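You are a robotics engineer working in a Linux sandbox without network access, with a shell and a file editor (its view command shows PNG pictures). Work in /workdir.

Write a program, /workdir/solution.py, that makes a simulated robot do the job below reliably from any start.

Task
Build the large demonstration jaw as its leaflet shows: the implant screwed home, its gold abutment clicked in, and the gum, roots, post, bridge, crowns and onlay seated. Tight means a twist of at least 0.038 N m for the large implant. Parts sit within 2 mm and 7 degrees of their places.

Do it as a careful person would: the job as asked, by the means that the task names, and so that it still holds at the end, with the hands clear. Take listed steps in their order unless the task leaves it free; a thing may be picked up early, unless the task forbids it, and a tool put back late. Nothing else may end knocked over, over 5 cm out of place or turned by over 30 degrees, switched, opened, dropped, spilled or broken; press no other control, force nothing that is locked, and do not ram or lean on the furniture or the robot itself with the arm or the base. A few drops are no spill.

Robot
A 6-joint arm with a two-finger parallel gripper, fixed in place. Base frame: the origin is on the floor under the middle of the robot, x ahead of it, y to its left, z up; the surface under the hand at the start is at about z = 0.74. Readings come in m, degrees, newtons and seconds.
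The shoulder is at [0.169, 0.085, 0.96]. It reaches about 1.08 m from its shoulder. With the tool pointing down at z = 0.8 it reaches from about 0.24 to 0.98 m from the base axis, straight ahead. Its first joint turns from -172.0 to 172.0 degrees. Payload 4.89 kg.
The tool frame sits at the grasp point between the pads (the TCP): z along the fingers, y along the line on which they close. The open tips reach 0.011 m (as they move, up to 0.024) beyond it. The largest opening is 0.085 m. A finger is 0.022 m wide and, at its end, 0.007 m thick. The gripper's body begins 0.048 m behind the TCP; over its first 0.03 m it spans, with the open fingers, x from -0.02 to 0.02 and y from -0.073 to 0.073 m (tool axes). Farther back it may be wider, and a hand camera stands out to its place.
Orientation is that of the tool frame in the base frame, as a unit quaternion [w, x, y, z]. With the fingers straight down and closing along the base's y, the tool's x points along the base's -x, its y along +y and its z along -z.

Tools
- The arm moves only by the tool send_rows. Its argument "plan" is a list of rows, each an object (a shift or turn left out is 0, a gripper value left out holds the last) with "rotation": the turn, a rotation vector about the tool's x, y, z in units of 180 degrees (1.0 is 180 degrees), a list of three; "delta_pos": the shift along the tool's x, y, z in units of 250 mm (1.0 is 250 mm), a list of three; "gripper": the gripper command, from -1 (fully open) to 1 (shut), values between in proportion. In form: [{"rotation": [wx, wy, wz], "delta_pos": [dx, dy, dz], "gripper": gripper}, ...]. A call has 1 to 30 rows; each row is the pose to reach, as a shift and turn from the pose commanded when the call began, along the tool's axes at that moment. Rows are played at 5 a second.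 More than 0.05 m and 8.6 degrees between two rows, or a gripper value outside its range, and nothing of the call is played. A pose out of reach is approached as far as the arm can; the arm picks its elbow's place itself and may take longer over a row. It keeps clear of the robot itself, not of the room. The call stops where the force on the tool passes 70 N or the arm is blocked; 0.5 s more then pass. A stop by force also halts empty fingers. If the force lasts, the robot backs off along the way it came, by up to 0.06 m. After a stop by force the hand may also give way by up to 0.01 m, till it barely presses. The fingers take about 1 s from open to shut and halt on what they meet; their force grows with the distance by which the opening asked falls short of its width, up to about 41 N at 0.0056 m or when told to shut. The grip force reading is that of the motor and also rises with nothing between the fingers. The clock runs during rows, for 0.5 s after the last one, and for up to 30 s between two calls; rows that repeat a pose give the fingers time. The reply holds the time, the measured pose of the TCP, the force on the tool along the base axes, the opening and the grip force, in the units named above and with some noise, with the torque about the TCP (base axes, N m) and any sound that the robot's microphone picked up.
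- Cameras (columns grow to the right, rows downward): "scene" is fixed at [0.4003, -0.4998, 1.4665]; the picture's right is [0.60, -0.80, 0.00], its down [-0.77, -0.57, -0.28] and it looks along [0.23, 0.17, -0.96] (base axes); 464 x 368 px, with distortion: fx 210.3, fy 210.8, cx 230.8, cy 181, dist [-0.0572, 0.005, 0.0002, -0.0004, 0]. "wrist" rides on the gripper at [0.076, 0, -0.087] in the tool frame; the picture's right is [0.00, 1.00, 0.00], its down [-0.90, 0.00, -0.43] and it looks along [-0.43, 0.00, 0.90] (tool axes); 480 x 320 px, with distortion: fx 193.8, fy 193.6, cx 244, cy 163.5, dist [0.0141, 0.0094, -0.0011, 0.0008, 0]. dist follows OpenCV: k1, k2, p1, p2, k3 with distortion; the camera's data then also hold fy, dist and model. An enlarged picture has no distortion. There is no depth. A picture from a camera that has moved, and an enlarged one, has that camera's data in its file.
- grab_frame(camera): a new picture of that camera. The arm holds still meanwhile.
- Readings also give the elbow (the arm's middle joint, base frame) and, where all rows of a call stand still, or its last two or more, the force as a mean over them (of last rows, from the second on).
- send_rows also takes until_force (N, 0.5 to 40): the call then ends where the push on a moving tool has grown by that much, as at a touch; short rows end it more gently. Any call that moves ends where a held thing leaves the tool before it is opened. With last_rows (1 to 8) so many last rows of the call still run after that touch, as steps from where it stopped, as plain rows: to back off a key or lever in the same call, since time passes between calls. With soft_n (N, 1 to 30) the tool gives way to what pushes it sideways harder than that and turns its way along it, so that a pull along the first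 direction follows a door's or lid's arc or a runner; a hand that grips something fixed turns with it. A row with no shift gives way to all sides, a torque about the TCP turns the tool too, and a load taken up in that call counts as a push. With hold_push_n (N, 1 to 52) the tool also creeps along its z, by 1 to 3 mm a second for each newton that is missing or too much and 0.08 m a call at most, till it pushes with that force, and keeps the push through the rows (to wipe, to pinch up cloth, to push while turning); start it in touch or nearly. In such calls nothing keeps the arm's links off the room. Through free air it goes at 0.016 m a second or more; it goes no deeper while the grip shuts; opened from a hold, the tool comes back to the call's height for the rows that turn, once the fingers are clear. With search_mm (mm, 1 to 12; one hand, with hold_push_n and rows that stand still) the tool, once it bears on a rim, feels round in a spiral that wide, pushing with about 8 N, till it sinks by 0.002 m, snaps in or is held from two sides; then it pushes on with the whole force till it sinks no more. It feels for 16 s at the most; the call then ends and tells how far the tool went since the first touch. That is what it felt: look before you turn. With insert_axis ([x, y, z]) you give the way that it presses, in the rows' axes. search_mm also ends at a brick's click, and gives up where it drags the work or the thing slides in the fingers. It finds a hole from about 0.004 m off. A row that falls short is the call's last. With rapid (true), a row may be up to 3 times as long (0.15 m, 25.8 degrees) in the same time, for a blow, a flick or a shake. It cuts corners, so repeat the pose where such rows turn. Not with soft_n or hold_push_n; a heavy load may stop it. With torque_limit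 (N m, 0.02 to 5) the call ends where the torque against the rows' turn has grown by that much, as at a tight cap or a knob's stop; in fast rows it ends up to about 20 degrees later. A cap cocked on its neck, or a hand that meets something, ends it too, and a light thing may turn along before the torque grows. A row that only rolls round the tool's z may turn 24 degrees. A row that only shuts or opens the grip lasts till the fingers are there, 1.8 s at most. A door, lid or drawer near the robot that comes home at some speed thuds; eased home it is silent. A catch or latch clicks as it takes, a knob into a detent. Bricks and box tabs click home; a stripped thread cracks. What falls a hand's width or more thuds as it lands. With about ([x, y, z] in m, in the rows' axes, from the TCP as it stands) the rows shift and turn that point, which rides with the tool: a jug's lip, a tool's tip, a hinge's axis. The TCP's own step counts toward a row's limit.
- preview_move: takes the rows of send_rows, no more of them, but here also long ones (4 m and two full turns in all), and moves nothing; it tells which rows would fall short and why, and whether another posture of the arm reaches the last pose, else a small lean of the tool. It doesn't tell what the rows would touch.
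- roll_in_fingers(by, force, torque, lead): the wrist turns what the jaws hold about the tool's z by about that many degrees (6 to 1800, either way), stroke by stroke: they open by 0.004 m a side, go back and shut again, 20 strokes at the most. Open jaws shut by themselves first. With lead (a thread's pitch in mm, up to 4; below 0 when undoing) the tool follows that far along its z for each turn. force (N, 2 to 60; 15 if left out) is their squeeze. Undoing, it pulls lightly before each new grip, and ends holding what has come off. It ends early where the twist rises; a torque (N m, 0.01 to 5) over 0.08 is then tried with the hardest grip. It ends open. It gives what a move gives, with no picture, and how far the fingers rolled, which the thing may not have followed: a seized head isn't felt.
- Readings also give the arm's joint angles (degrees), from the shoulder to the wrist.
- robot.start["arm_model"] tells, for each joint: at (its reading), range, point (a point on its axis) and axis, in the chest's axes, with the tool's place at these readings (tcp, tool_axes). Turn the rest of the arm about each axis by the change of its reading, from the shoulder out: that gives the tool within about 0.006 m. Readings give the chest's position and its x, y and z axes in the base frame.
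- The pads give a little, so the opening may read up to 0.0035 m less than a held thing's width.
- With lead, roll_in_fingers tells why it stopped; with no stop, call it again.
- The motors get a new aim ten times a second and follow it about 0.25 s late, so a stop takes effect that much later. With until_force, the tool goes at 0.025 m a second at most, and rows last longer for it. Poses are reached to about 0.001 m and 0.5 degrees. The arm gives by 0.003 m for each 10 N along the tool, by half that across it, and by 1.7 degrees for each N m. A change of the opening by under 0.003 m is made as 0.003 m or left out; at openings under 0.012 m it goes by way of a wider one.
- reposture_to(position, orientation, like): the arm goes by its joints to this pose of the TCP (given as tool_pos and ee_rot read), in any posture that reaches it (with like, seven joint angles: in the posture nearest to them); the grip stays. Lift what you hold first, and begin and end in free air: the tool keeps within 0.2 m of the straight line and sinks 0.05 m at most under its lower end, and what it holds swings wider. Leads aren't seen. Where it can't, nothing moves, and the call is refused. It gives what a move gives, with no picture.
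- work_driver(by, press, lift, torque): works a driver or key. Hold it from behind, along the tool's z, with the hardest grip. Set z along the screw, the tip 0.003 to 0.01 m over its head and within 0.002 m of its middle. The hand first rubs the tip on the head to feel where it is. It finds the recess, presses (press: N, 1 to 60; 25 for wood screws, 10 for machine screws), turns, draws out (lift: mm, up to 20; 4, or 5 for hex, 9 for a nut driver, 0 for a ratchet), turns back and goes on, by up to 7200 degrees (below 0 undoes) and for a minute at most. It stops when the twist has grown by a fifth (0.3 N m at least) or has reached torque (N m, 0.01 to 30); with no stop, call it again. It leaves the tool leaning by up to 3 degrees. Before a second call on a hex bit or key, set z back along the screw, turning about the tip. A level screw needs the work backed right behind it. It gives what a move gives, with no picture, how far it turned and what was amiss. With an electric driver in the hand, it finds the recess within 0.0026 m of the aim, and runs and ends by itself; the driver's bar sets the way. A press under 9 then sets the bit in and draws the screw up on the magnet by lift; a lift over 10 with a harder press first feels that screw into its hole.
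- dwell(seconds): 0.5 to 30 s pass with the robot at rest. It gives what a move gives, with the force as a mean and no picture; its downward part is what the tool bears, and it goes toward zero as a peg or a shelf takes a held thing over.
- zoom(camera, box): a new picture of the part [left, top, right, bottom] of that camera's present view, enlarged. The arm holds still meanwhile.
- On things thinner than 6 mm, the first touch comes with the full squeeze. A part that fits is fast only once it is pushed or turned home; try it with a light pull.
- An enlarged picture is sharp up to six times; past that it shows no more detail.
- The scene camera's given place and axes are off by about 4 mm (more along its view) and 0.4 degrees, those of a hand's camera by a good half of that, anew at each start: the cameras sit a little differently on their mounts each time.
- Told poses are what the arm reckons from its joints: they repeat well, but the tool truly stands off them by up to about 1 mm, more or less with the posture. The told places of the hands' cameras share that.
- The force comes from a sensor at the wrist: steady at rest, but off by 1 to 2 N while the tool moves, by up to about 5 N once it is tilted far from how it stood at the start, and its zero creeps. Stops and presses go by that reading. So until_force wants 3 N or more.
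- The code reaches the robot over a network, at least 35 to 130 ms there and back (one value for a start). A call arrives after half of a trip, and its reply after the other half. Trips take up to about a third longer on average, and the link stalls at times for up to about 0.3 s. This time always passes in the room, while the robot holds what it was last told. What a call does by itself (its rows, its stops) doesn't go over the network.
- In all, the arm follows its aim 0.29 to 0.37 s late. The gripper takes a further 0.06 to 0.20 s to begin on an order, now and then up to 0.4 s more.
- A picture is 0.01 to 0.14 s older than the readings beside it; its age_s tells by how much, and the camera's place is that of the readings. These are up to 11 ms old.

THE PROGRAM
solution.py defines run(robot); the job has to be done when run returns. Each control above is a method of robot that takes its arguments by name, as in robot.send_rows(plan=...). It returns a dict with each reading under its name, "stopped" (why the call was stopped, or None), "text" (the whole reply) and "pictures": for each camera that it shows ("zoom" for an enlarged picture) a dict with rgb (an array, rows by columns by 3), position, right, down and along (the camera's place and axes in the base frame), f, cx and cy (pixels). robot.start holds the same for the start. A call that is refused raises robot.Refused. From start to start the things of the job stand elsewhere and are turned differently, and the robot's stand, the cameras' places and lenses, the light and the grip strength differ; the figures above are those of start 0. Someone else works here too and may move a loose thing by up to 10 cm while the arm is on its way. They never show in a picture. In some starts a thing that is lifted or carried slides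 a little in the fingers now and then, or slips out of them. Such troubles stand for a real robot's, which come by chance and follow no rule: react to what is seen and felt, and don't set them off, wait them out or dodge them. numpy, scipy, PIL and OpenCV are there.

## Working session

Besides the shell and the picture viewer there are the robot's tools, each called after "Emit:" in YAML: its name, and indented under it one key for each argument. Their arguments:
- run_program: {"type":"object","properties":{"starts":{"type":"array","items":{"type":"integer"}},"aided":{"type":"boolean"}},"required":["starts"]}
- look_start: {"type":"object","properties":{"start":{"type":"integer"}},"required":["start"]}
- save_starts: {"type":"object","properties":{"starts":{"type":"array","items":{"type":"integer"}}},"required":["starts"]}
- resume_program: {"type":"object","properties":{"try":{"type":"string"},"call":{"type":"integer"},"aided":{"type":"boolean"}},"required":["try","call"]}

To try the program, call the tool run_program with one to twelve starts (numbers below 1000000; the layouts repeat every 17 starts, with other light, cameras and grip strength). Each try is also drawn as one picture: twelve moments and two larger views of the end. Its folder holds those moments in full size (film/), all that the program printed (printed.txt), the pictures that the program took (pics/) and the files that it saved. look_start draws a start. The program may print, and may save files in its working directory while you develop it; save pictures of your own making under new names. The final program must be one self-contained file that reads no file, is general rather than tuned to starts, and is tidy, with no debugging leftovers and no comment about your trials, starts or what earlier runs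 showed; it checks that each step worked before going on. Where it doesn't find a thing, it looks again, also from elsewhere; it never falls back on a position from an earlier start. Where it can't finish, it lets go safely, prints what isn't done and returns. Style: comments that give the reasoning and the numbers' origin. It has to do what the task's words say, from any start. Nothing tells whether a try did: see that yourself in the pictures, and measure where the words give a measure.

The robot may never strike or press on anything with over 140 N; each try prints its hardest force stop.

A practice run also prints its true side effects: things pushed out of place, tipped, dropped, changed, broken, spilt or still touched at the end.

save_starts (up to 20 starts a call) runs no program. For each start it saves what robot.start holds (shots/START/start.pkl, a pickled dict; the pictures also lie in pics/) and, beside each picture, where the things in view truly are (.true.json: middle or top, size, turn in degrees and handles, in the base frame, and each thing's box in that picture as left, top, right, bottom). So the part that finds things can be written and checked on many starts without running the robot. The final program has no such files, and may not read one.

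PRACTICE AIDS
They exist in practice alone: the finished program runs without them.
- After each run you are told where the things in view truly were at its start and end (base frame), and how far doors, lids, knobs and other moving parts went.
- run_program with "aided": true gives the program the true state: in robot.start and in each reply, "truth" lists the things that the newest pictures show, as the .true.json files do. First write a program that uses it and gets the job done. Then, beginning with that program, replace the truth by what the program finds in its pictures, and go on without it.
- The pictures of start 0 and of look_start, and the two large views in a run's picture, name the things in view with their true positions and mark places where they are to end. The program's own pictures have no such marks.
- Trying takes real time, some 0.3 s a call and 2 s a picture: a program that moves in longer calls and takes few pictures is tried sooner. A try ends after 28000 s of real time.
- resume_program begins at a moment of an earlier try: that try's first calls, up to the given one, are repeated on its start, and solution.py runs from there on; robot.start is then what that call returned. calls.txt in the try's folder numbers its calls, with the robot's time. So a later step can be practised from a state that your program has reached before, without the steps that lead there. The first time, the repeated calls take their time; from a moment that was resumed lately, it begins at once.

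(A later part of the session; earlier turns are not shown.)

```bash
cd /workdir/dev; cat head.py geom.py shapes.py see.py
```

```text
"""Builds the large demonstration jaw as its leaflet shows."""
from collections import defaultdict
from copy import copy
from functools import cached_property, lru_cache
from itertools import chain, islice, product
from typing import NamedTuple

import cv2
import numpy as np
from scipy.spatial import ConvexHull, cKDTree
from scipy.spatial.distance import cdist
from scipy.spatial.transform import Rotation

MM = 0.001
EX, EY, UP = np.eye(3)


def rot(axis, degrees):
    axis = np.asarray(axis, float)
    return Rotation.from_rotvec(axis / np.linalg.norm(axis) * np.radians(degrees)).as_matrix()


def frame(p=(0, 0, 0), R=None):
    """A pose as a 4 x 4 matrix."""
    T = np.eye(4)
    T[:3, 3] = p
    if R is not None:
        T[:3, :3] = R
    return T


def place(T, points):
    return np.asarray(points) @ T[:3, :3].T + T[:3, 3]


inv = np.linalg.inv


def angle_of(R):
    return np.degrees(np.linalg.norm(Rotation.from_matrix(R[:3, :3]).as_rotvec()))


def angle_between(a, b):
    return np.degrees(np.arctan2(np.linalg.norm(np.cross(a, b)), a @ b))


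def tilt_of(T):
    return angle_between(T[:3, 2], UP)


def yaw_of(T):
    return np.degrees(np.arctan2(T[1, 0], T[0, 0]))


def wrap(degrees):
    return (degrees + 180) % 360 - 180


def unit(v):
    return v / max(np.linalg.norm(v), 1e-12)


def ring(z, a, b, r=None, x=0.0):
    """A level ring of 28 points (mm): half sizes a and b, corner radius r; an ellipse without r."""
    if r is None:
        t = (np.arange(28) + 0.5) * np.pi / 14
        return np.c_[x + a * np.cos(t), b * np.sin(t), np.full(28, z)]
    quarter = np.repeat(np.arange(4), 7)
    t = (quarter + np.tile(np.linspace(0, 1, 7), 4)) * np.pi / 2
    sx, sy = np.array([1, -1, -1, 1])[quarter], np.array([1, 1, -1, -1])[quarter]
    return np.c_[x + sx * (a - r) + r * np.cos(t), sy * (b - r) + r * np.sin(t), np.full(28, z)]


def tooth_ring(z, a, b, power, x=0.0, y=0.0, taper=0.0, slope=0.0, saddle=0.0, cusps=0.0):
    """A ring of a crown (mm): a superellipse that narrows along y and whose height waves."""
    t = np.arange(28) * np.pi / 14
    c, s = np.cos(t), np.sin(t)
    r = (np.abs(c) ** power + np.abs(s) ** power) ** (-1 / power)
    return np.c_[x + a * r * c * (1 + taper * r * s), y + b * r * s,
                 z + slope * s + saddle * np.cos(2 * t) + cusps * np.cos(4 * t)]


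class Shape:
    """A mesh of lofted solids, with the rims of holes drawn on their upper and lower faces. A smooth solid has a
    crease only round its foot."""
    samples = 150  # of its outline

    def __init__(self, solids, rims=(), smooth=(), under=()):
        points, faces, creases, n = [], [], set(), 28
        k, k1 = np.arange(n), (np.arange(n) + 1) % n
        for number, rings in enumerate(solids):
            rings = np.array(rings)
            base = sum(len(p) for p in points)
            ends = base + rings.size // 3
            points += [rings.reshape(-1, 3), rings[[0, -1]].mean(1)]
            for level in range(len(rings) - 1):
                lo, hi = base + level * n, base + level * n + n
                faces += [np.c_[lo + k, lo + k1, hi + k1], np.c_[lo + k, hi + k1, hi + k]]
            faces += [np.c_[base + k1, base + k, np.full(n, ends)],
                      np.c_[ends - n + k, ends - n + k1, np.full(n, ends + 1)]]
            creases |= {tuple(sorted((base + level * n + i, base + level * n + j)))
                        for level in range(1 if number in smooth else len(rings)) for i, j in zip(k, k1)}
        self.faces = np.vstack(faces)
        self.points = np.vstack([*points, *under, *rims]) * MM
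        corner = self.points[self.faces]
        normals = np.cross(corner[:, 1] - corner[:, 0], corner[:, 2] - corner[:, 0])
        self.areas = np.linalg.norm(normals, axis=1) / 2
        self.normals = np.vstack([normals / (2 * self.areas[:, None] + 1e-18), -UP, UP])  # the last two for rims
        sides = {}
        for f, face in enumerate(self.faces):
            for i in range(3):
                sides.setdefault(tuple(sorted((face[i], face[i - 1]))), []).append(f)
        # An edge is a crease where its two faces meet at over 35 degrees.
        rows = [(*e, *f, e in creases and self.normals[f[0]] @ self.normals[f[1]] < 0.82) for e, f in sides.items()]
        for number, side in enumerate([-2] * len(under) + [-1] * len(rims)):
            base = sum(len(p) for p in points) + number * n
            rows += [(base + i, base + j, side, side, True) for i, j in zip(k, k1)]
        rows = np.array(rows, int)
        self.edges, self.sides, self.sharp = rows[:, :2], rows[:, 2:4], rows[:, 4] > 0
        self.rims = [np.float32(rim[:, :2] * MM) for rim in rims]
        self.low, self.high = self.points.min(0), self.points.max(0)
        self.middle = (self.low + self.high) / 2
        self.radius = np.linalg.norm(self.points - self.middle, axis=1).max()

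    def joined(self, bodies):
        """This shape and these bodies, (shape, pose) each, as one rigid shape whose outline can be fitted."""
        whole = copy(self)
        whole.samples = 500
        for shape, pose in bodies:
            points, faces = len(whole.points), len(whole.faces)
            whole.points = np.vstack([whole.points, place(pose, shape.points)])
            whole.faces = np.vstack([whole.faces, shape.faces + points])
            whole.edges = np.vstack([whole.edges, shape.edges + points])
            whole.sides = np.vstack([whole.sides, shape.sides + faces * (shape.sides >= 0)])
            whole.normals = np.vstack([whole.normals[:-2], shape.normals @ pose[:3, :3].T])
            whole.sharp = np.r_[whole.sharp, shape.sharp]
        return whole

    @cached_property
    def cloud(self):
        """Points all over the surface, one to 4 square mm."""
        chance = np.random.default_rng(0)
        faces = chance.choice(self.faces, int(self.areas.sum() / (2 * MM) ** 2), p=self.areas / self.areas.sum())
        spread = np.einsum("pc,pck->pk", chance.dirichlet([1, 1, 1], len(faces)), self.points[faces])
        return np.vstack([self.points, spread])

    def encloses(self, point):
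        """Whether the point lies over 2 mm under the top, and not in a hole."""
        column = self.cloud[np.hypot(*(self.cloud - point)[:, :2].T) < 0.003, 2]
        return (len(column) > 0 and column.min() < point[2] < column.max() - 0.002
                and all(cv2.pointPolygonTest(rim, point[:2], False) < 0 for rim in self.rims))

    def grounded(self, R):
        """The pose with this orientation that has its middle over the origin and its lowest point at z = 0."""
        return frame(np.r_[-(R @ self.middle)[:2], -(self.points @ R[2]).min()], R)

    @cached_property
    def facets(self):
        """Of its hull: their normals, and their distances from its centre."""
        planes = ConvexHull(self.points).equations
        return planes[:, :3], -planes[:, :3] @ self.cloud.mean(0) - planes[:, 3]

    def settled(self, R):
        """Its orientation once it has been put down turned so: it tips from facet to facet until its weight bears
        on the one that it lies on."""
        (downs, heights), down = self.facets, -R[2]
        for _ in range(20):
            down = downs[np.argmax(downs @ down / heights)]
        return Rotation.align_vectors([-UP], [R @ down])[0].as_matrix() @ R


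def between(A, B, share):
    turn = Rotation.from_matrix(A[:3, :3].T @ B[:3, :3]).as_rotvec()
    return frame(A[:3, 3] + share * (B[:3, 3] - A[:3, 3]), A[:3, :3] @ Rotation.from_rotvec(share * turn).as_matrix())


def shifted(T, by):
    return frame(T[:3, 3] + by, T[:3, :3])


# The kit's shapes in mm, measured from enlarged pictures. Each has its origin in the middle of its foot, with
# z up and x along the jaw as it sits when built. Rows are the arguments of ring or tooth_ring.

def loft(*rows):
    return [ring(*row) for row in rows]


def crown(*rows, pit):
    """Tooth rings, closed by a small one that lies this far over the last."""
    rings = [tooth_ring(*row) for row in rows]
    middle = rings[-1].mean(0)
    return rings + [(rings[-1] - middle) * [0.25, 0.25, 0.1] + middle + [0, 0, pit]]


def sockets(z):
    return loft((z, 8.6, 11.2, 8.5, -70), (z, 9.5, 12.2, 9.4, -22.1),
                (z, 13.4, 14.3, 10.1, 35.5), (z, 13.4, 14.3, 10.1, 68.9))


BLOCK = Shape([loft((0, 111.7, 39.7, 8), (12, 111.7, 39.7, 8)), loft((12, 98.8, 23.9, 9.7), (52, 98.8, 23.9, 9.7))]
              + [loft((52, 2.45, 2.45, None, x), (57.4, 2.45, 2.45, None, x), (59.1, 1.7, 1.7, None, x))
                 for x in (-89, 91)], sockets(52) + loft((52, 6.05, 6.05, None, -45.9)))
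RACK = Shape([loft((0, 188, 26, 4), (35.6, 188, 26, 4))],
             loft((35.6, 14, 14.8, 10.6, -164.5), (35.6, 9.1, 11.6, 8.9, -70.5), (35.6, 6, 6, None, -23.5),
                  (35.6, 14, 14.8, 10.6, 23.5), (35.6, 10, 12.6, 9.8, 117.5),
                  (35.6, 2.9, 2.9, None, -117.5), (35.6, 3.8, 3.8, None, 70.5), (35.6, 8, 5.5, 2.5, 164.5)))
GUM = Shape([loft((0, 98.6, 22.6, 9.8), (8.4, 98.6, 22.6, 9.8), (9.3, 97.6, 21.6, 8.8))],
            sockets(9.3) + loft((9.3, 8.45, 8.45, None, -45.9), (9.3, 2.9, 2.9, None, -89), (9.3, 2.9, 2.9, None, 91)),
            smooth=[0])
IMPLANT = Shape([loft((0, 3.05, 3.05), (3.1, 5.4, 5.4), (28.1, 5.4, 5.4)), loft((28.1, 7.45, 7.45), (43, 7.45, 7.45))],
                loft((43, 4.2, 4.2)))
CANINE = Shape([loft((0, 2.7, 5.3, 1.6), (9.8, 4.7, 7.2, 4.5), (31, 7.35, 9.85, 7), (46, 7.35, 9.85, 7.2))],
               loft((46, 3.4, 3.4)))
PREMOLAR = Shape([loft((0, 3.7, 5.9, 2.2), (8.8, 5.8, 8, 5.5), (30.5, 8.5, 10.85, 7.5), (46, 8.5, 10.85, 8.4)),
                  loft((46, 5.5, 7.5), (57.3, 4.5, 6.1), (59.2, 3.2, 4.5))])
MOLAR_BODY = loft((0, 7.6, 8.3, 3.5), (10.6, 10.1, 10.9, 8), (30.4, 12.3, 13.1, 9.3), (46, 12.2, 13.1, 9))
MOLAR = Shape([MOLAR_BODY, loft((46, 8.2, 9.8), (57, 6.7, 8.2), (59.3, 4.8, 6.9))])
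DRILLED = Shape([MOLAR_BODY, [tooth_ring(46, 12.3, 13.7, 2.95, 0, -0.3, 0.06),
                              tooth_ring(51.4, 14.6, 15.2, 2.95, 0, -0.1, 0.06),
                              tooth_ring(59.1, 15.4, 16.4, 2.95, 0, -0.3, 0.07)]], loft((59.1, 8.4, 6.4, 3.1)))
POST = Shape([loft((0, 1.7, 1.7), (1, 2.3, 2.3), (13, 2.3, 2.3)), loft((13, 4.7, 6.7), (23.7, 4, 5.7), (26.4, 2.9, 4))])
ABUTMENT = Shape([loft((0, 2.5, 2.5), (1, 3.2, 3.2), (8, 3.2, 3.2)), loft((8, 7.55, 7.55), (8.7, 7.55, 7.55)),
                  loft((8.7, 5.7, 5.7), (19.2, 4.9, 4.9), (22.1, 3.4, 3.4))])
ONLAY = Shape([loft((0, 6.5, 4, 2), (7, 7, 4.5, 2)), crown(
    (7, 15.1, 16.3, 3.1, 0.1, 0.1, 0.08), (10.7, 15, 16.1, 2.8, -0.2, 0, 0.06, 0, -0.3, -0.9),
    (13.9, 13.1, 15.4, 2.9, 0.6, -0.5, 0.13, 0.6, -0.7, -1.4),
    (18.3, 9.8, 12.7, 3.2, -0.5, 0.2, 0.05, 0.9, 1.2, -1.6), pit=-3)], smooth=[1])
BRIDGE = Shape([crown(
    (0, 8.1, 10.9, 2.6, -31.8, -0.1, 0.01), (5.3, 10, 12.6, 2.9, -31.2, -0.1, 0.02, 0.5, -0.2, 0.6),
    (14, 9.8, 13.5, 2.9, -32.2, -0.1, 0, 0.5, 0.7, 0.3), (20.3, 9.5, 12.4, 2.6, -31.3, -0.2, -0.03, 0.3, 0.2, 0.2),
    (24, 6.9, 10.2, 2.6, -31.9, -0.9, -0.03, 0.3, -0.6, -0.1), pit=-3), crown(
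    (1, 12.7, 12.2, 3.1, -4.3, 0.2, 0.04, -0.2, -0.2, -0.3), (4.9, 15.8, 14.2, 3.1, -3.9, 0.2, -0.06, -0.5, 0.1, -0.3),
    (11.4, 17.4, 15.6, 2.9, -4.1, 0.5, -0.07, 0.6, 0, -0.8), (19, 15.7, 14.9, 2.9, -3.9, 0.4, -0.09, 0.2, 0.4, -0.2),
    (22.9, 12.1, 11.9, 3.3, -4.5, 0.1, -0.03, 0.4, 0.2, -0.4), pit=-3), crown(
    (0, 13.2, 13.1, 2.7, 26.5, 0.1, 0.08), (4.3, 15, 15.1, 3.1, 26.6, 0.3, 0.07, 0.4, 0.2, -0.3),
    (13, 16.1, 16.5, 3.1, 26.5, 0.2, 0.07, -0.1, 0.9, 0.3), (18.9, 14.9, 15.7, 2.7, 26.8, 0, 0.11, 0.1, -0.2, -1),
    (22.2, 12.6, 12.2, 3.6, 26.7, -0.4, 0.13, 0.3, -1.1, -0.4), pit=-3)], smooth=[0, 1, 2],
    under=loft((0, 5.9, 7.9, None, -31.3), (0, 8.6, 10.2, None, 26.3)))
POINTED = Shape([crown(
    (0, 7.2, 11.1, 2.25, -0.1, 1.6, -0.09), (5, 8.4, 12.5, 2.3, 0.1, 1, -0.06, -0.5, 0.4, 0.5),
    (12, 11.1, 10.9, 1.9, 0.1, -0.2, 0.1, -0.1, 0, -0.1), (21.6, 10.4, 6.1, 2.3, -0.2, -1.1, 0.26, -1.2, -0.4, -0.5),
    (25.7, 8.4, 4.5, 1.6, 0, -0.9, 0.12, -1.2, 0.3, -1.1), (29.5, 3.2, 1.9, 2, 0.2, -0.5, 0, -0.8, -0.3, -0.1),
    pit=1.2)], smooth=[0], under=loft((0, 5.1, 7.1)))
IMPLANT_CROWN = Shape([crown(
    (0, 8.4, 10.6, 2.6, 0, 0.2, -0.11), (5.5, 10.4, 12.8, 2.3, 0, 0, -0.09, -0.4, 0.6, -0.3),
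    (10.9, 10.8, 13.6, 2.4, 0, 0.2, -0.09, 0.4, -0.2, -0.4), (17, 10.3, 13, 2.3, 0, 0.2, -0.1, -0.3, -1.1, -0.6),
    (20.7, 9.4, 11.7, 2.3, 0.1, -0.1, 0, -0.1, -2.2, -0.2), (22.9, 8.8, 9.1, 2.1, -0.1, -0.4, 0, 0.1, -3.7, 0.4),
    pit=-1.9)], smooth=[0], under=loft((0, 6.1, 6.1)))


def camera_pose(picture):
    axes = np.c_[picture["right"], picture["down"], picture["along"]]
    return frame(picture["position"], Rotation.from_matrix(axes).as_matrix())


class View:
    """An enlarged picture (no distortion) with its camera and its colour edges. The camera truly stands
    off its told pose by the mount; blockers are bodies that may hide things."""

    def __init__(self, picture, told=None, mount=np.eye(4), blockers=()):
        self.told = camera_pose(picture) if told is None else told
        self.set_mount(mount)
        self.f, self.centre = picture["f"], np.array([picture["cx"], picture["cy"]])
        self.rgb = picture["rgb"]
        self.size = np.array(self.rgb.shape[1::-1])
        self.blockers = list(blockers)

    def set_mount(self, mount):
        self.pose = self.told @ mount
        self.R, self.eye = self.pose[:3, :3], self.pose[:3, 3]

    def project(self, points):
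        q = (np.asarray(points) - self.eye) @ self.R
        depth = np.maximum(q[..., 2], 0.005)
        return self.centre + self.f * q[..., :2] / depth[..., None], depth

    def rays(self, pixels):
        q = (np.asarray(pixels, float) - self.centre) / self.f
        return np.concatenate([q, np.ones(q.shape[:-1] + (1,))], -1) @ self.R.T

    def on_level(self, pixels, z):
        rays = self.rays(pixels)
        return self.eye + rays * ((z - self.eye[2]) / np.minimum(rays[..., 2:], -1e-3))

    def inside(self, pixels, margin=0):
        return np.all((pixels >= margin) & (pixels <= self.size - 1 - margin), -1)

    @cached_property
    def tensor(self):
        return edge_tensor(self.rgb)

    @lru_cache(64)
    def directions(self, blur):
        return directions(self.tensor, blur)

    @cached_property
    def tint(self):
        """Per pixel: how yellow and how green it is, as log ratios that shade doesn't change."""
        r, g, b = cv2.split(np.log(cv2.GaussianBlur(self.rgb.astype(np.float32), (0, 0), 1.5) + 4))
        return np.dstack([r - b, g - (r + b) / 2])


def edge_tensor(rgb, valid=slice(None)):
    """Per pixel: the squared colour gradient in units of the picture's grain, as its doubled-angle
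    vector and its size. Soft shadows are filtered out."""
    r, g, b = cv2.split(rgb.astype(np.float32))
    light = cv2.GaussianBlur((r + g + b) / 3, (0, 0), 8) + 40
    total = 0
    for channel in ((r + g + b) / 3, r - g, (r + g) / 2 - b):
        channel = (cv2.GaussianBlur(channel, (0, 0), 1.0) - 0.7 * cv2.GaussianBlur(channel, (0, 0), 4)) / light
        gx, gy = cv2.Sobel(channel, -1, 1, 0) / 8, cv2.Sobel(channel, -1, 0, 1) / 8
        grain = max(np.percentile((gx * gx + gy * gy)[valid], 40) * 2, 0.0012 ** 2)
        total = total + np.dstack([gx * gx - gy * gy, 2 * gx * gy, gx * gx + gy * gy]) / np.float32(grain)
    return total


def directions(tensor, blur):
    """The edges' doubled-angle vectors, all clear ones of about the same length, blurred by so many pixels."""
    return cv2.GaussianBlur(tensor[..., :2] / (tensor[..., 2:] + 5 ** 2), (0, 0), blur)


def sample(image, pixels):
    pixels = np.asarray(pixels, np.float32)
    flat = pixels.reshape(-1, 2)
    rows = -(-len(flat) // 1024)
    grid = np.zeros((max(rows, 1) * 1024, 2), np.float32)
    grid[:len(flat)] = flat
    out = cv2.remap(image, grid.reshape(-1, 1024, 2), None, cv2.INTER_LINEAR)
    return out.reshape((-1,) + image.shape[2:])[:len(flat)].reshape(pixels.shape[:-1] + image.shape[2:])


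def hidden(view, pixels, depth, bodies, slack=0.0012):
    """Which of these points lie behind one of the bodies, (shape, pose) each."""
    out = np.zeros(len(pixels), bool)
    if not len(pixels):
        return out
    low, high = pixels.min(0), pixels.max(0)
    for shape, pose in bodies:
        uv, z = view.project(place(pose, shape.points))
        if np.any(uv.max(0) < low) or np.any(uv.min(0) > high):
            continue
        tri = uv[shape.faces]
        e1, e2 = tri[:, 1] - tri[:, 0], tri[:, 2] - tri[:, 0]
        det = e1[:, 0] * e2[:, 1] - e1[:, 1] * e2[:, 0]
        keep = (det < -1e-6) & np.all(tri.max(1) > low, 1) & np.all(tri.min(1) < high, 1)
        if not keep.any():
            continue
        e1, e2, det, first, w = e1[keep], e2[keep], det[keep], tri[keep, 0], 1 / z[shape.faces[keep]]
        ka, kb = np.array([e2[:, 1], -e2[:, 0]]) / det, np.array([-e1[:, 1], e1[:, 0]]) / det
        a, b = pixels @ ka - (first.T * ka).sum(0), pixels @ kb - (first.T * kb).sum(0)
        i, j = np.nonzero((a > 1e-3) & (b > 1e-3) & (a + b < 0.999))
        near = 1 / (w[j, 0] + a[i, j] * (w[j, 1] - w[j, 0]) + b[i, j] * (w[j, 2] - w[j, 0]))
        out[i[near < depth[i] - slack]] = True
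    return out


def outline(shape, pose, view, others=(), count=None):
    """Points on the shape's visible silhouettes and creases: where they are on the shape,
    their pixels and their unit normals in the picture."""
    eye, count = place(inv(pose), view.eye), count or shape.samples
    to_eye = eye - shape.points[shape.edges[:, 0]]
    facing = np.einsum("esk,ek->es", shape.normals[shape.sides], to_eye) > 0
    chosen = shape.edges[(facing[:, 0] != facing[:, 1]) | (shape.sharp & facing.any(1))]
    uv = view.project(place(pose, shape.points))[0]
    step = uv[chosen[:, 1]] - uv[chosen[:, 0]]
    length = np.linalg.norm(step, axis=1)
    ends = np.cumsum(length)
    along = (np.arange(count) + 0.5) / count * ends[-1]
    which = np.searchsorted(ends, along)
    share = (1 - (ends[which] - along) / length[which])[:, None]
    local = shape.points[chosen[which, 0]] * (1 - share) + shape.points[chosen[which, 1]] * share
    pixels, depth = view.project(place(pose, local))
    normals = step[which, ::-1] * [1, -1] / length[which, None]
    keep = view.inside(pixels, 3)
    keep[keep] = ~hidden(view, pixels[keep], depth[keep], [(shape, pose), *others, *view.blockers])
    return local[keep], pixels[keep], normals[keep]


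def strength(view, pixels, normals):
    """The edge strength across these normals, in grains; the pixels may have further axes."""
    t = sample(view.tensor, pixels)
    c, s = normals[..., 0] ** 2 - normals[..., 1] ** 2, 2 * normals[..., 0] * normals[..., 1]
    return np.sqrt(np.maximum(t[..., 0] * c + t[..., 1] * s, 0))


def match_edges(view, pixels, normals, reach):
    """Along each normal, the offset (px) of the likeliest edge within reach, and its weight (0 to 1)."""
    steps = np.arange(-np.ceil(reach) - 1, np.ceil(reach) + 2)
    s = strength(view, pixels[:, None] + steps[:, None] * normals[:, None], normals[:, None])
    left, mid, right = s[:, :-2], s[:, 1:-1], s[:, 2:]
    weight = np.where((mid >= left) & (mid > right), mid ** 2 / (mid ** 2 + 4 ** 2), 0)
    best = np.argmax(weight * (1 + 0.15 * np.log1p(mid)) * np.exp(-0.7 * (steps[1:-1] / reach) ** 2), 1)
    i = np.arange(len(s))
    left, mid, right = left[i, best], mid[i, best], right[i, best]
    fine = np.clip((right - left) / (2 * np.maximum(2 * mid - left - right, 1e-6)), -0.5, 0.5)
    return steps[best + 1] + fine, weight[i, best]


def edge_terms(shape, pose, view, others, reach, count=None):
    """For each visible outline point: its place, the pixels by which it moves across the edge per
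    metre of shift, the offset of the edge found there, its weight, and the pixels per metre.
    reach is in metres."""
    local, pixels, normals = outline(shape, pose, view, others, count)
    points = place(pose, local)
    depth = (points - view.eye) @ view.R[:, 2]
    scale = view.f / np.median(depth) if len(depth) else 1.0
    offset, weight = match_edges(view, pixels, normals, max(reach * scale, 1.5))
    slope = np.c_[normals, -((pixels - view.centre) * normals).sum(1) / view.f] * (view.f / depth)[:, None]
    return points, slope @ view.R.T, offset, weight, scale


def twist(step, about=np.zeros(3)):
    """The pose change for a shift and a rotation vector, turning about this point."""
    R = Rotation.from_rotvec(step[3:6]).as_matrix()
    return frame(about - R @ about + step[:3], R)


# How far a fit may leave its first guess: mm along x, y, z and degrees about them.
LEVEL = (20, 20, 0.01, 0.01, 0.01, 30)
RESTING = (10, 10, 1, 1, 1, 30)
FREE = (10, 10, 5, 15, 15, 20)
REACHES = (3, 2, 1.4, 1, 0.7, 0.5, 0.5)


def fit(shape, pose, views, others=(), spread=FREE, reaches=REACHES, axes=np.eye(3), mount=None, count=None):
    """The pose that lays the shape's outline on the pictures' edges, by Gauss-Newton steps that look for edges
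    within ever smaller reaches (mm). The spread counts along these axes. Given the camera's mount, it is
    fitted too, and returned as well."""
    both = np.kron(np.eye(2), axes)
    prior = both @ np.diag(1 / (np.array(spread) * np.repeat([MM, np.pi / 180], 3)) ** 2) @ both.T
    first, size = pose, 6 if mount is None else 12
    for reach in reaches:
        middle = place(pose, shape.middle)
        moved = np.r_[middle - place(first, shape.middle), Rotation.from_matrix(pose[:3, :3] @ first[:3, :3].T).as_rotvec()]
        H, g = np.diag([0.0] * 6 + [1e5] * 3 + [1e4] * 3), np.zeros(12)
        H[:6, :6], g[:6] = prior, -prior @ moved
        for view in views:
            if mount is not None:
                view.set_mount(mount)
            points, slope, offset, weight, scale = edge_terms(shape, pose, view, others, reach * MM, count)
            J = np.c_[slope, np.cross(points - middle, slope), -slope @ view.R, -np.cross(points - view.eye, slope) @ view.R]
            # Neighbouring points share their errors, so about five of them count as one.
            scatter = max(0.35 * reach * MM * scale, 0.7)
            weight = 0.2 * weight / (scatter ** 2 + offset ** 2)
            H += J.T @ (J * weight[:, None])
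            g += J.T @ (weight * offset)
        step = np.linalg.solve(H[:size, :size], g[:size])
        pose = twist(step, middle) @ pose
        if mount is not None:
            mount = mount @ twist(step[6:])
    return pose if mount is None else (pose, mount)


def support(shape, pose, views, others=(), within=0.35):
    """The share of the visible outline that has an edge within about so many mm. It is taken lengthwise and
    crosswise, so that a pair of parallel edges doesn't pass for a long part."""
    found, whole = np.zeros(2), np.zeros(2)
    for view in views:
        _, pixels, normals = outline(shape, pose, view, others)
        if len(pixels):
            tolerance = max(within * MM * view.f / np.linalg.norm(place(pose, shape.middle) - view.eye), 0.7)
            offset, weight = match_edges(view, pixels, normals, 2 * tolerance)
            ways = (normals @ np.linalg.eigh(normals.T @ normals)[1]) ** 2
            found, whole = found + weight * np.exp(-0.5 * (offset / tolerance) ** 2) @ ways, whole + ways.sum(0)
    overall = found.sum() / max(whole.sum(), 1)
    return np.sqrt(np.prod((found + 4 * overall) / (whole + 4))) * min(1, whole.sum() / 40)


def tints(points, views, others=()):
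    """The tints at those of these points that can be seen."""
    found = [np.zeros((0, 2))]
    for view in views:
        pixels, depth = view.project(points)
        found.append(sample(view.tint, pixels[view.inside(pixels, 2) & ~hidden(view, pixels, depth, [*others, *view.blockers])]))
    return np.vstack(found)


def without(view, bodies):
    """The view with the edges of these known bodies wiped out, so that they can't pass for those of a part."""
    keep, wiped = np.ones(view.tensor.shape[:2], np.uint8), copy(view)
    for shape, pose in bodies:
        for pixel in outline(shape, pose, view, bodies, 1500)[1]:
            cv2.circle(keep, pixel.round().astype(int), 2, 0, -1)
    wiped.tensor = view.tensor * keep[..., None]
    return wiped


def refit(shape, pose, views, others, spreads, **options):
    """The best (support, pose) of fits with these spreads, each with the handicap that a freer fit has to make up."""
    poses = [(fit(shape, pose, views, others, spread, **options), handicap) for spread, handicap in spreads.items()]
    return max(((support(shape, T, views, others) - handicap, T) for T, handicap in poses), key=first)


def first(entry):
    return entry[0]


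class Eye:
    """The wrist camera. Its told place is about 1 mm off the tool's told pose, so it is reckoned from the tool."""

    def __init__(self, robot, arm):
        self.robot, self.arm = robot, arm
        self.whole = View(robot.start["pictures"]["wrist"])
        self.in_tool, self.mount = inv(arm.pose) @ self.whole.told, np.eye(4)

    def take(self, box):
        picture = self.robot.zoom(camera="wrist", box=[int(round(edge)) for edge in box])["pictures"]["zoom"]
        # The picture's axes are told more finely than the tool's quaternion.
        tool = self.arm.pose = frame(self.arm.pose[:3, 3], camera_pose(picture)[:3, :3] @ self.in_tool[:3, :3].T)
        return View(picture, tool @ self.in_tool, self.mount, [(hand_shape(round(self.arm.opening / MM)), tool)])

    def take_of(self, shape, pose, margin=0.008):
        """The smallest picture that holds this body; a box under a sixth of the view would show no more."""
        q = place(inv(self.arm.pose @ self.in_tool) @ pose, shape.points)
        scale = self.whole.f / np.maximum(q[:, 2:], 0.03)
        pixels = self.whole.centre + q[:, :2] * scale
        low, high = np.clip([(pixels - margin * scale).min(0), (pixels + margin * scale).max(0)], 0, self.whole.size)
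        half = self.whole.size / 2 * np.clip(((high - low) / self.whole.size).max(), 1 / 6, 1)
        middle = np.clip((low + high) / 2, half, self.whole.size - half)
        return self.take([*(middle - half), *(middle + half)])
```

```bash
cd /workdir/dev; cat find.py arm.py parts.py
```

```text
def find_bar(shape, views, centre, span, cell=2 * MM):
    """Likely poses of the block, the rack or the gum within the span around a point of the table, best first.
    The pictures are redrawn as from straight above at the level of its upper face, where that face has its
    true form, and that form is tried at every place and heading."""
    level = shape.points[-1, 2]  # the last points are a rim's
    steps = np.arange(-span, span, cell)
    grid = centre + np.dstack([*np.meshgrid(steps, steps), np.full((len(steps),) * 2, level)])
    edges, seen = 0, 0
    for view in views:
        pixels = view.project(grid)[0]
        valid = view.inside(pixels, 4)
        if valid.sum() > 500:
            size = view.f * cell / (view.eye[2] - centre[2])
            picture = sample(cv2.GaussianBlur(view.rgb, (0, 0), 0.4 * size), np.clip(pixels, 0, view.size - 1))
            edges, seen = edges + directions(edge_tensor(picture, valid), 0.5) * valid[..., None], seen + valid
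    if not np.any(seen):
        return []
    edges = cv2.split((edges / np.maximum(seen, 1)[..., None]).astype(np.float32))
    above = View({"rgb": np.zeros((3000, 3000, 0)), "f": 1e5, "cx": 1500, "cy": 1500}, frame([0, 0, 15], rot(EX, 180)))
    points, _, normals = outline(shape, np.eye(4), above, count=500)
    top = np.abs(points[:, 2] - level) < 1.5 * MM
    points, normals = points[top, :2] @ [1, 1j], normals[top] @ [1, -1j]
    half, peaks = int(shape.radius / cell) + 2, []
    for heading in np.arange(0, 2 * np.pi, 2.5 * cell / shape.radius):
        turn = np.exp(1j * heading)
        stencil = np.zeros((2 * half + 1,) * 2, complex)
        at = np.round(points * turn / cell)
        np.add.at(stencil, (at.imag.astype(int) + half, at.real.astype(int) + half), (normals * turn) ** 2 / len(points))
        score = sum(cv2.filter2D(edge, -1, part.astype(np.float32), borderType=cv2.BORDER_CONSTANT)
                    for edge, part in zip(edges, (stencil.real, stencil.imag)))
        row, column = np.unravel_index(score.argmax(), score.shape)
        peaks.append((score.max(), frame(grid[row, column] - UP * level, rot(UP, np.degrees(heading)))))
    return distinct(peaks, shape, 4)


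def candidates(part, rests, spot, views, others, reach=0.02):
    """(score, pose) of a part that lies in one of these ways with its middle within reach of the spot: for each
    heading, the place where its outline matches best."""
    shape, steps = part.shape, np.linspace(-reach, reach, 19)
    shifts = np.dstack([*np.meshgrid(steps, steps), np.zeros((19, 19))]).reshape(-1, 1, 3)
    for rest in rests:
        span = 360 / (part.twins if abs(rest[2, 2]) > 0.99 else 1)
        for heading in np.arange(0, span, min(20, np.degrees(0.008 / shape.radius))):
            pose, total, count = frame(spot, rot(UP, heading)) @ rest, 0, 0
            for view in views:
                local, _, normals = outline(shape, pose, view, others, 50)
                pixels, depth = view.project(place(pose, local) + shifts)
                if len(local):
                    edges = sample(view.directions(round(1.2 * MM * view.f / depth.mean() * 2) / 2), pixels)
                    wanted = (normals @ [1, 1j]) ** 2
                    total, count = total + edges[..., 0] @ wanted.real + edges[..., 1] @ wanted.imag, count + len(local)
            if count:
                yield total.max() / max(count, 20 * len(views)), shifted(pose, shifts[total.argmax(), 0])


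def facing(views, point, count=4):
    """The views that show this point best: large, and not at the picture's rim."""
    views = [view for view in views if view.inside(view.project(point)[0], 12)]
    return sorted(views, key=lambda view: np.linalg.norm(view.eye - point) / view.f)[:count]


def distinct(scored, shape, count, accept=lambda pose: True):
    """The best of these (score, pose) that differ by over 8 mm somewhere on the shape."""
    kept = []
    for score, pose in sorted(scored, key=first, reverse=True):
        if len(kept) < count and all(distance(shape, pose, other) > 0.008 for _, other in kept) and accept(pose):
            kept.append((score, pose))
    return kept


def distance(shape, a, b):
    return np.linalg.norm(place(a - b, shape.points), axis=1).max()


class Trouble(Exception):
    """A step did not work; the message says which."""


DOWN = np.diag([-1.0, 1.0, -1.0])  # fingers straight down, closing along the base's y
OPEN = 0.085
BALL = np.array([rot(UP, turn) @ rot(EY, slope) @ EX for turn in range(0, 360, 30) for slope in (0, 25, 50, 75)])


def tip_reach(opening):
    """How far the fingertips stand beyond the TCP: they swing on 57 mm links, from 11 mm when open to 24."""
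    return np.sqrt(0.05715 ** 2 - (opening / 2 - 0.00587) ** 2) - 0.03285


def outward(point):
    return unit(point * [1, 1, 0])


class Arm:
    """Motion and kinematics. Rows count from the commanded pose, which isn't told, so it is tracked as aim."""

    def __init__(self, robot):
        self.robot = robot
        start, model = robot.start, robot.start["arm_model"]
        self.joints = [i for i, axis in enumerate(model["axis"]) if any(axis)]
        chest = frame(start["chest position"], np.array(start["chest axes"]).T)
        self.rest, self.limits = np.array(model["at"])[self.joints], np.array(model["range"])[self.joints]
        self.pivots = place(chest, np.array(model["point"])[self.joints])
        self.axes = np.array([unit(chest[:3, :3] @ model["axis"][i]) for i in self.joints])
        self.tool = chest @ frame(model["tcp"], Rotation.from_matrix(np.array(model["tool_axes"]).T).as_matrix())
        self.read(start)
        self.aim = self.pose

    def read(self, reply):
        w, x, y, z = reply["ee_rot"]
        self.pose = frame(reply["tool_pos"], Rotation.from_quat([x, y, z, w]).as_matrix())
        self.angles = np.array(reply["joint angles"])[self.joints]
        self.force = np.array(reply.get("mean force", reply["ft_force"]))
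        self.opening, self.reply = reply["grip_width"], reply
        return reply

    def forward(self, angles):
        """The tool's pose, and a point on each joint's axis and that axis."""
        turns = Rotation.from_rotvec(self.axes * np.radians(angles - self.rest)[:, None]).as_matrix()
        T, pivots, axes = np.eye(4), [], []
        for turn, pivot, axis in zip(turns, self.pivots, self.axes):
            pivots.append(place(T, pivot))
            axes.append(T[:3, :3] @ axis)
            T = T @ frame(pivot - turn @ pivot, turn)
        return T @ self.tool, np.array(pivots), np.array(axes)

    def solve(self, T, near=None):
        """Joint angles for a tool pose in the elbow-up posture, or None. The elbow stays 12 degrees from
        straight, the wrist 20 from its singularity and the last joint 6 from its stops."""
        if near is None:
            bearing = np.degrees(np.arctan2(T[1, 3] - self.pivots[0, 1], T[0, 3] - self.pivots[0, 0]))
            near = [bearing - 12, 35, 85, 120, 90, wrap(bearing - 12 - yaw_of(T[:3, :3] @ DOWN))]
        q = np.array(near, float)
        for _ in range(30):
            now, pivots, axes = self.forward(q)
            error = np.r_[T[:3, 3] - now[:3, 3], 0.3 * Rotation.from_matrix(T[:3, :3] @ now[:3, :3].T).as_rotvec()]
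            if np.linalg.norm(error) < 3e-4:
                q[5] = wrap(q[5])
                inside = np.all((q > self.limits[:, 0] + 6) & (q < self.limits[:, 1] - 6))
                return q if inside and 20 < q[4] < 160 else None
            J = np.vstack([np.cross(axes, now[:3, 3] - pivots).T, 0.3 * axes.T])
            step = np.degrees(np.linalg.solve(J.T @ J + 1e-4 * np.eye(6), J.T @ error))
            q += step * min(1, 25 / np.abs(step).max())
            q[2] = max(q[2], 12)
        return None

    def links(self, angles):
        """Points around the wrist and the end of the forearm, taken as balls of 65 mm radius. The forearm lies
        to one side along the axis of the fourth joint."""
        _, pivots, axes = self.forward(angles)
        along = unit(pivots[2] - pivots[3])
        centres = [pivots[4]] + [pivots[3] + side * axes[3] + back * along for side in (-0.1, 0, 0.1) for back in (0, 0.1)]
        return (np.array(centres)[:, None] + 0.065 * BALL).reshape(-1, 3)

    def play(self, poses, opening=None, **options):
        """Send these tool poses as rows, 30 to a call. Returns why it stopped, or None."""
        for first in range(0, len(poses), 30):
            batch, plan = poses[first:first + 30], []
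            for pose in batch:
                step = inv(self.aim) @ pose
                plan.append({"delta_pos": (step[:3, 3] / 0.25).tolist(),
                             "rotation": (Rotation.from_matrix(step[:3, :3]).as_rotvec() / np.pi).tolist()})
                if opening is not None:
                    plan[-1]["gripper"] = float(np.clip(1 - 2 * opening / OPEN, -1, 1))
            before = self.force
            reply = self.read(self.robot.send_rows(plan=plan, **options))
            if reply["stopped"] or "hold_push_n" in options:
                self.aim = self.pose
                return reply["stopped"]
            # The arm lands anywhere within about 0.6 mm and 0.35 degrees of its aim, so a reading
            # corrects the aim only in part, and not at all while a load bends the arm.
            self.aim = batch[-1]
            if max(np.linalg.norm(self.force), np.linalg.norm(before)) < 4:
                if np.linalg.norm((self.pose - self.aim)[:3, 3]) > 0.006:
                    self.aim = self.pose
                    return "it fell short"
                self.aim = between(self.aim, self.pose, 0.25)
        return None

    def line(self, T, step=0.04, rest=0, opening=None, **options):
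        """Straight to T in rows of at most this step, then as many rows at rest."""
        count = max(np.linalg.norm(T[:3, 3] - self.aim[:3, 3]) / step, angle_of(inv(self.aim) @ T) / 8, 1)
        count = int(np.ceil(count))
        return self.play([between(self.aim, T, k / count) for k in range(1, count + 1)] + [T] * rest, opening, **options)

    def crossing(self, T, level):
        """Poses from over the tool to over T, at this level or higher. The tool turns as it would on a move by
        joints, which keeps the last joint within its stops, and is drawn in where it would be out of reach."""
        goal = self.solve(T)
        if goal is None:
            raise Trouble("a pose is out of reach")
        start, end = [np.r_[pose[:2, 3], max(pose[2, 3], level)] for pose in (self.aim, T)]
        count = int(np.ceil(max(np.linalg.norm(end - start) / 0.04, np.abs(goal - self.angles).max() / 7, 1)))
        poses = []
        for share in np.linspace(0, 1, count + 1):
            angles = self.angles + (goal - self.angles) * share
            R = {0: self.aim, 1: T}.get(share, self.forward(angles)[0])[:3, :3]
            pose = frame(start + (end - start) * share, R)
            drawn = (shifted(pose, -by * outward(pose[:3, 3])) for by in np.arange(0, 0.1, 0.01))
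            poses.append(next((near for near in drawn if self.solve(near, angles) is not None), pose))
        return poses

    def follow(self, corners, opening=None):
        """Through free air by these poses, in rows within the limit of 0.05 m and 8.6 degrees."""
        poses = []
        for a, b in zip([self.aim] + corners, corners):
            count = int(np.ceil(max(np.linalg.norm(b[:3, 3] - a[:3, 3]) / 0.045, angle_of(inv(a) @ b) / 8.3) - 1e-3))
            poses += [between(a, b, k / count) for k in range(1, count + 1)]
        stopped = self.play(poses + corners[-1:], opening)
        if stopped:
            raise Trouble(f"the arm was stopped on its way ({stopped})")

    def feel(self, T, force=4):
        """Slowly straight to T. Returns whether something is in the way. The force reads a few newtons off while the
        tool moves, so a stop over 3.5 mm from the end counts only if a second go gets no farther."""
        stop = None
        while self.line(T, step=0.004, rest=1, until_force=force):
            here = self.pose[:3, 3]
            if np.linalg.norm(here - T[:3, 3]) < 0.0035 or (stop is not None and np.linalg.norm(here - stop) < 0.0007):
                return True
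            stop = here
        return False

    def relax(self):
        """Take the load off: the arm gives by 0.3 mm a newton, so its aim may lie far from where it is."""
        for _ in range(3):
            if np.linalg.norm(self.force) > 3:
                self.line(shifted(self.aim, self.force * [0.5, 0.5, 1] * 0.0003), rest=2)
        if np.linalg.norm(self.force) < 4:
            self.aim = self.pose

    def set_opening(self, opening):
        self.play([self.aim] * 3, opening)


# The least and the most (yellow, green) of the kit's materials, against the block's white. Metal mirrors what is near.
IVORY, DENTINE, PINK = [(-0.15, -0.06), (0.22, 0.06)], [(0.18, 0), (0.55, 0.13)], [(0.15, -0.5), (0.55, -0.2)]
STEEL, GOLD, TOOTH = [(-0.45, -0.17), (0.27, 0.04)], [(0.48, -0.08), (1.4, 0.4)], [IVORY[0], DENTINE[1]]


class Part:
    """A piece of the kit. seat and home: its foot's x and z (mm) on the block and in the rack. grip: the height
    on it (mm) that the pads close on, and by how much the tips reach past that. twins: in how many turns about
    its axis it looks the same. catch: how far (mm) over its seat it comes to bear on a thread or a snap.
    slot: where in the rack it can be stood up, if not at home; it may be let go there from so high (drop, mm)
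    and so far from upright (slant, degrees)."""

    def __init__(self, name, shape, tints=None, seat=None, grip=None, twins=1, catch=0, home=None, slot=None, drop=0, slant=0):
        self.name, self.shape, self.tints, self.twins = name, shape, tints, twins
        self.catch, self.drop, self.slant = catch * MM, drop * MM, slant
        self.seat, self.home, self.slot = [frame([at[0] * MM, 0, at[1] * MM]) if at else None
                                           for at in (seat, home, drop and (slot or home))]
        self.pose, self.guessed, self.not_at, self.bumps = None, False, [], 0
        self.brought, self.fast, self.seated = False, not catch, False
        if grip:
            self.grip, self.depth = np.array(grip) * MM

    @property
    def body(self):
        return self.shape, self.pose

    @property
    def middle(self):
        return place(self.pose, self.shape.middle)

    @cached_property
    def rests(self):
        """Upright, then every other way of lying that looks different, the likeliest first."""
        fallen = [self.shape.settled(tumble[:3, :3]) for tumble in self.tumbles]
        rests = [np.eye(4)]
        for R in sorted(fallen, key=lambda R: -sum(R[2] @ other[2] > 0.98 for other in fallen)):
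            if all(angle_between(R[2], twin[2, :3]) > 25 for rest in rests for twin in self.twins_of(rest)):
                rests.append(frame(R=R))
        return [self.shape.grounded(rest[:3, :3]) for rest in rests]

    @cached_property
    def leanings(self):
        """Lying with one end up on something low, such as the gum."""
        return [self.shape.grounded(rot(np.cross(rest[:3, 2], UP), pitch) @ rest[:3, :3])
                for rest in self.rests[1:4] if abs(rest[2, 2]) < 0.3 and self.shape.high[2] > 0.04 for pitch in (-14, 14, 24)]

    @cached_property
    def tumbles(self):
        """Every way up, 30 degrees apart, as it may have fallen against something."""
        return [self.shape.grounded(rot(EY, tilt) @ rot(UP, roll))
                for tilt in range(30, 181, 30) for roll in range(0, 360 // self.twins, 30)]

    def like(self, pose, other):
        """Of the poses that look the same as this one, the nearest to the other."""
        if self.twins == ROUND:
            z = pose[:3, 2]
            y = unit(np.cross(z, other[:3, 0]))
            return frame(pose[:3, 3], np.c_[np.cross(y, z), y, z]) if y.any() else pose
        return min(self.twins_of(pose), key=lambda T: angle_of(inv(T) @ other))

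    def twins_of(self, pose, least=1):
        count = max(self.twins, least)
        return [pose @ frame(R=rot(UP, 360 * k / count)) for k in range(count)]

    def lose(self):
        """It isn't here. If a survey took something else for it, the next is not to do so again."""
        self.not_at, self.pose = self.not_at + [self.middle] if self.guessed else self.not_at, None

    def off(self, pose):
        """How far the part is from this pose: the shift of its middle along the pose's axes, and the angle."""
        step = inv(pose) @ self.like(self.pose, pose)
        return place(step, self.shape.middle) - self.shape.middle, angle_of(step)

    def near(self, pose):
        """Whether it stands in or on this seat or slot, though perhaps not home or the wrong way round."""
        shift = self.off(pose)[0]
        return np.hypot(*shift[:2]) < 0.004 and shift[2] < 0.01 and self.pose[2, 2] > 0.98


ROUND = 24


def kit():
    """The parts in the order of the leaflet. The abutment's peg is short, so it is stood up in the implant's wide
    hole, where its flange rights it."""
    return [Part("implant", IMPLANT, STEEL, (-45.9, 24), (36, 5), ROUND, catch=5.6, home=(-23.5, 7.9), drop=14),
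            Part("gum", GUM, PINK, (0, 52), (4.5, 3.3)),
            Part("canine root", CANINE, DENTINE, (-70, 21), (41, 5), 2, home=(-70.5, 5), drop=16),
            Part("premolar root", PREMOLAR, DENTINE, (-22.1, 21), (42, 5), 2, home=(117.5, 5), drop=16),
            Part("molar root", MOLAR, DENTINE, (35.5, 21), (42, 5), 2, home=(-164.5, 5), drop=16),
            Part("drilled molar", DRILLED, TOOTH, (68.9, 21), (55, 6), home=(23.5, 5), drop=16),
            Part("post", POST, STEEL, (-70, 54), (19, 4), 2, home=(-117.5, 23), drop=9),
            Part("abutment", ABUTMENT, GOLD, (-45.9, 59.9), (15, 4), ROUND, catch=5.5, home=(70.5, 28.4),
                 slot=(-23.5, 27.6), drop=4, slant=28),
            Part("bridge", BRIDGE, IVORY, (9.2, 67), (12, 8)),
            Part("pointed crown", POINTED, IVORY, (-70, 67.4), (7, 4.5)),
            Part("implant crown", IMPLANT_CROWN, IVORY, (-45.9, 67.4), (12, 8)),
            Part("onlay", ONLAY, GOLD, (68.9, 73), (12, 2.8), home=(164.5, 28.4))]


def hand_boxes(grip, opening):
    """Boxes (x from, to, y from, to, z from, to; m) that hold one half of the hand while it closes from this
    opening to that grip: pad, its backing, knuckle, body, base, wrist and camera."""
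    inner, outer, tip = grip / 2 / MM, opening / 2 / MM, tip_reach(grip) / MM
    return MM * np.array([[-11, 11, inner, outer + 7.5, tip - 38, tip],
                          [-8, 8, inner + 2, outer + 14, tip - 40, tip - 6],
                          [-20, 20, inner + 2, outer + 31, tip - 62, tip - 36],
                          [-20, 20, 0, max(66, outer + 31), -100, -48],
                          [-42, 42, 0, 45, -250, -70],
                          [35, 102, 0, 26, -125, -70]])


@lru_cache(None)
def hand_shape(opening_mm):
    """What the hand hides from its camera, a little larger than it is."""
    solids = []
    for x0, x1, y0, y1, z0, z1 in hand_boxes(opening_mm * MM, opening_mm * MM)[:4] / MM:
        for side in (1, -1):
            solids.append([ring(z, x1 + 0.7, (y1 - y0) / 2 + 1, 0.1) + [0, side * (y0 + y1) / 2, 0] for z in (z0, z1 + 0.7)])
    return Shape(solids)


@lru_cache(None)
def hand_cloud(grip_mm, opening_mm):
    """Points on the faces of the hand's boxes: 3 mm apart on the fingers, 8 mm on the rest."""
    points = []
    for number, box in enumerate(hand_boxes(grip_mm * MM, opening_mm * MM)):
        ends = box.reshape(3, 2)
        steps = [np.linspace(a, b, int((b - a) / (0.003 if number < 2 else 0.008)) + 2) for a, b in ends]
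        grid = np.stack(np.meshgrid(*steps), -1).reshape(-1, 3)
        points.append(grid[np.isclose(grid[..., None], ends).any((1, 2))])
    return np.vstack([np.vstack(points) * [1, side, 1] for side in (1, -1)])
```

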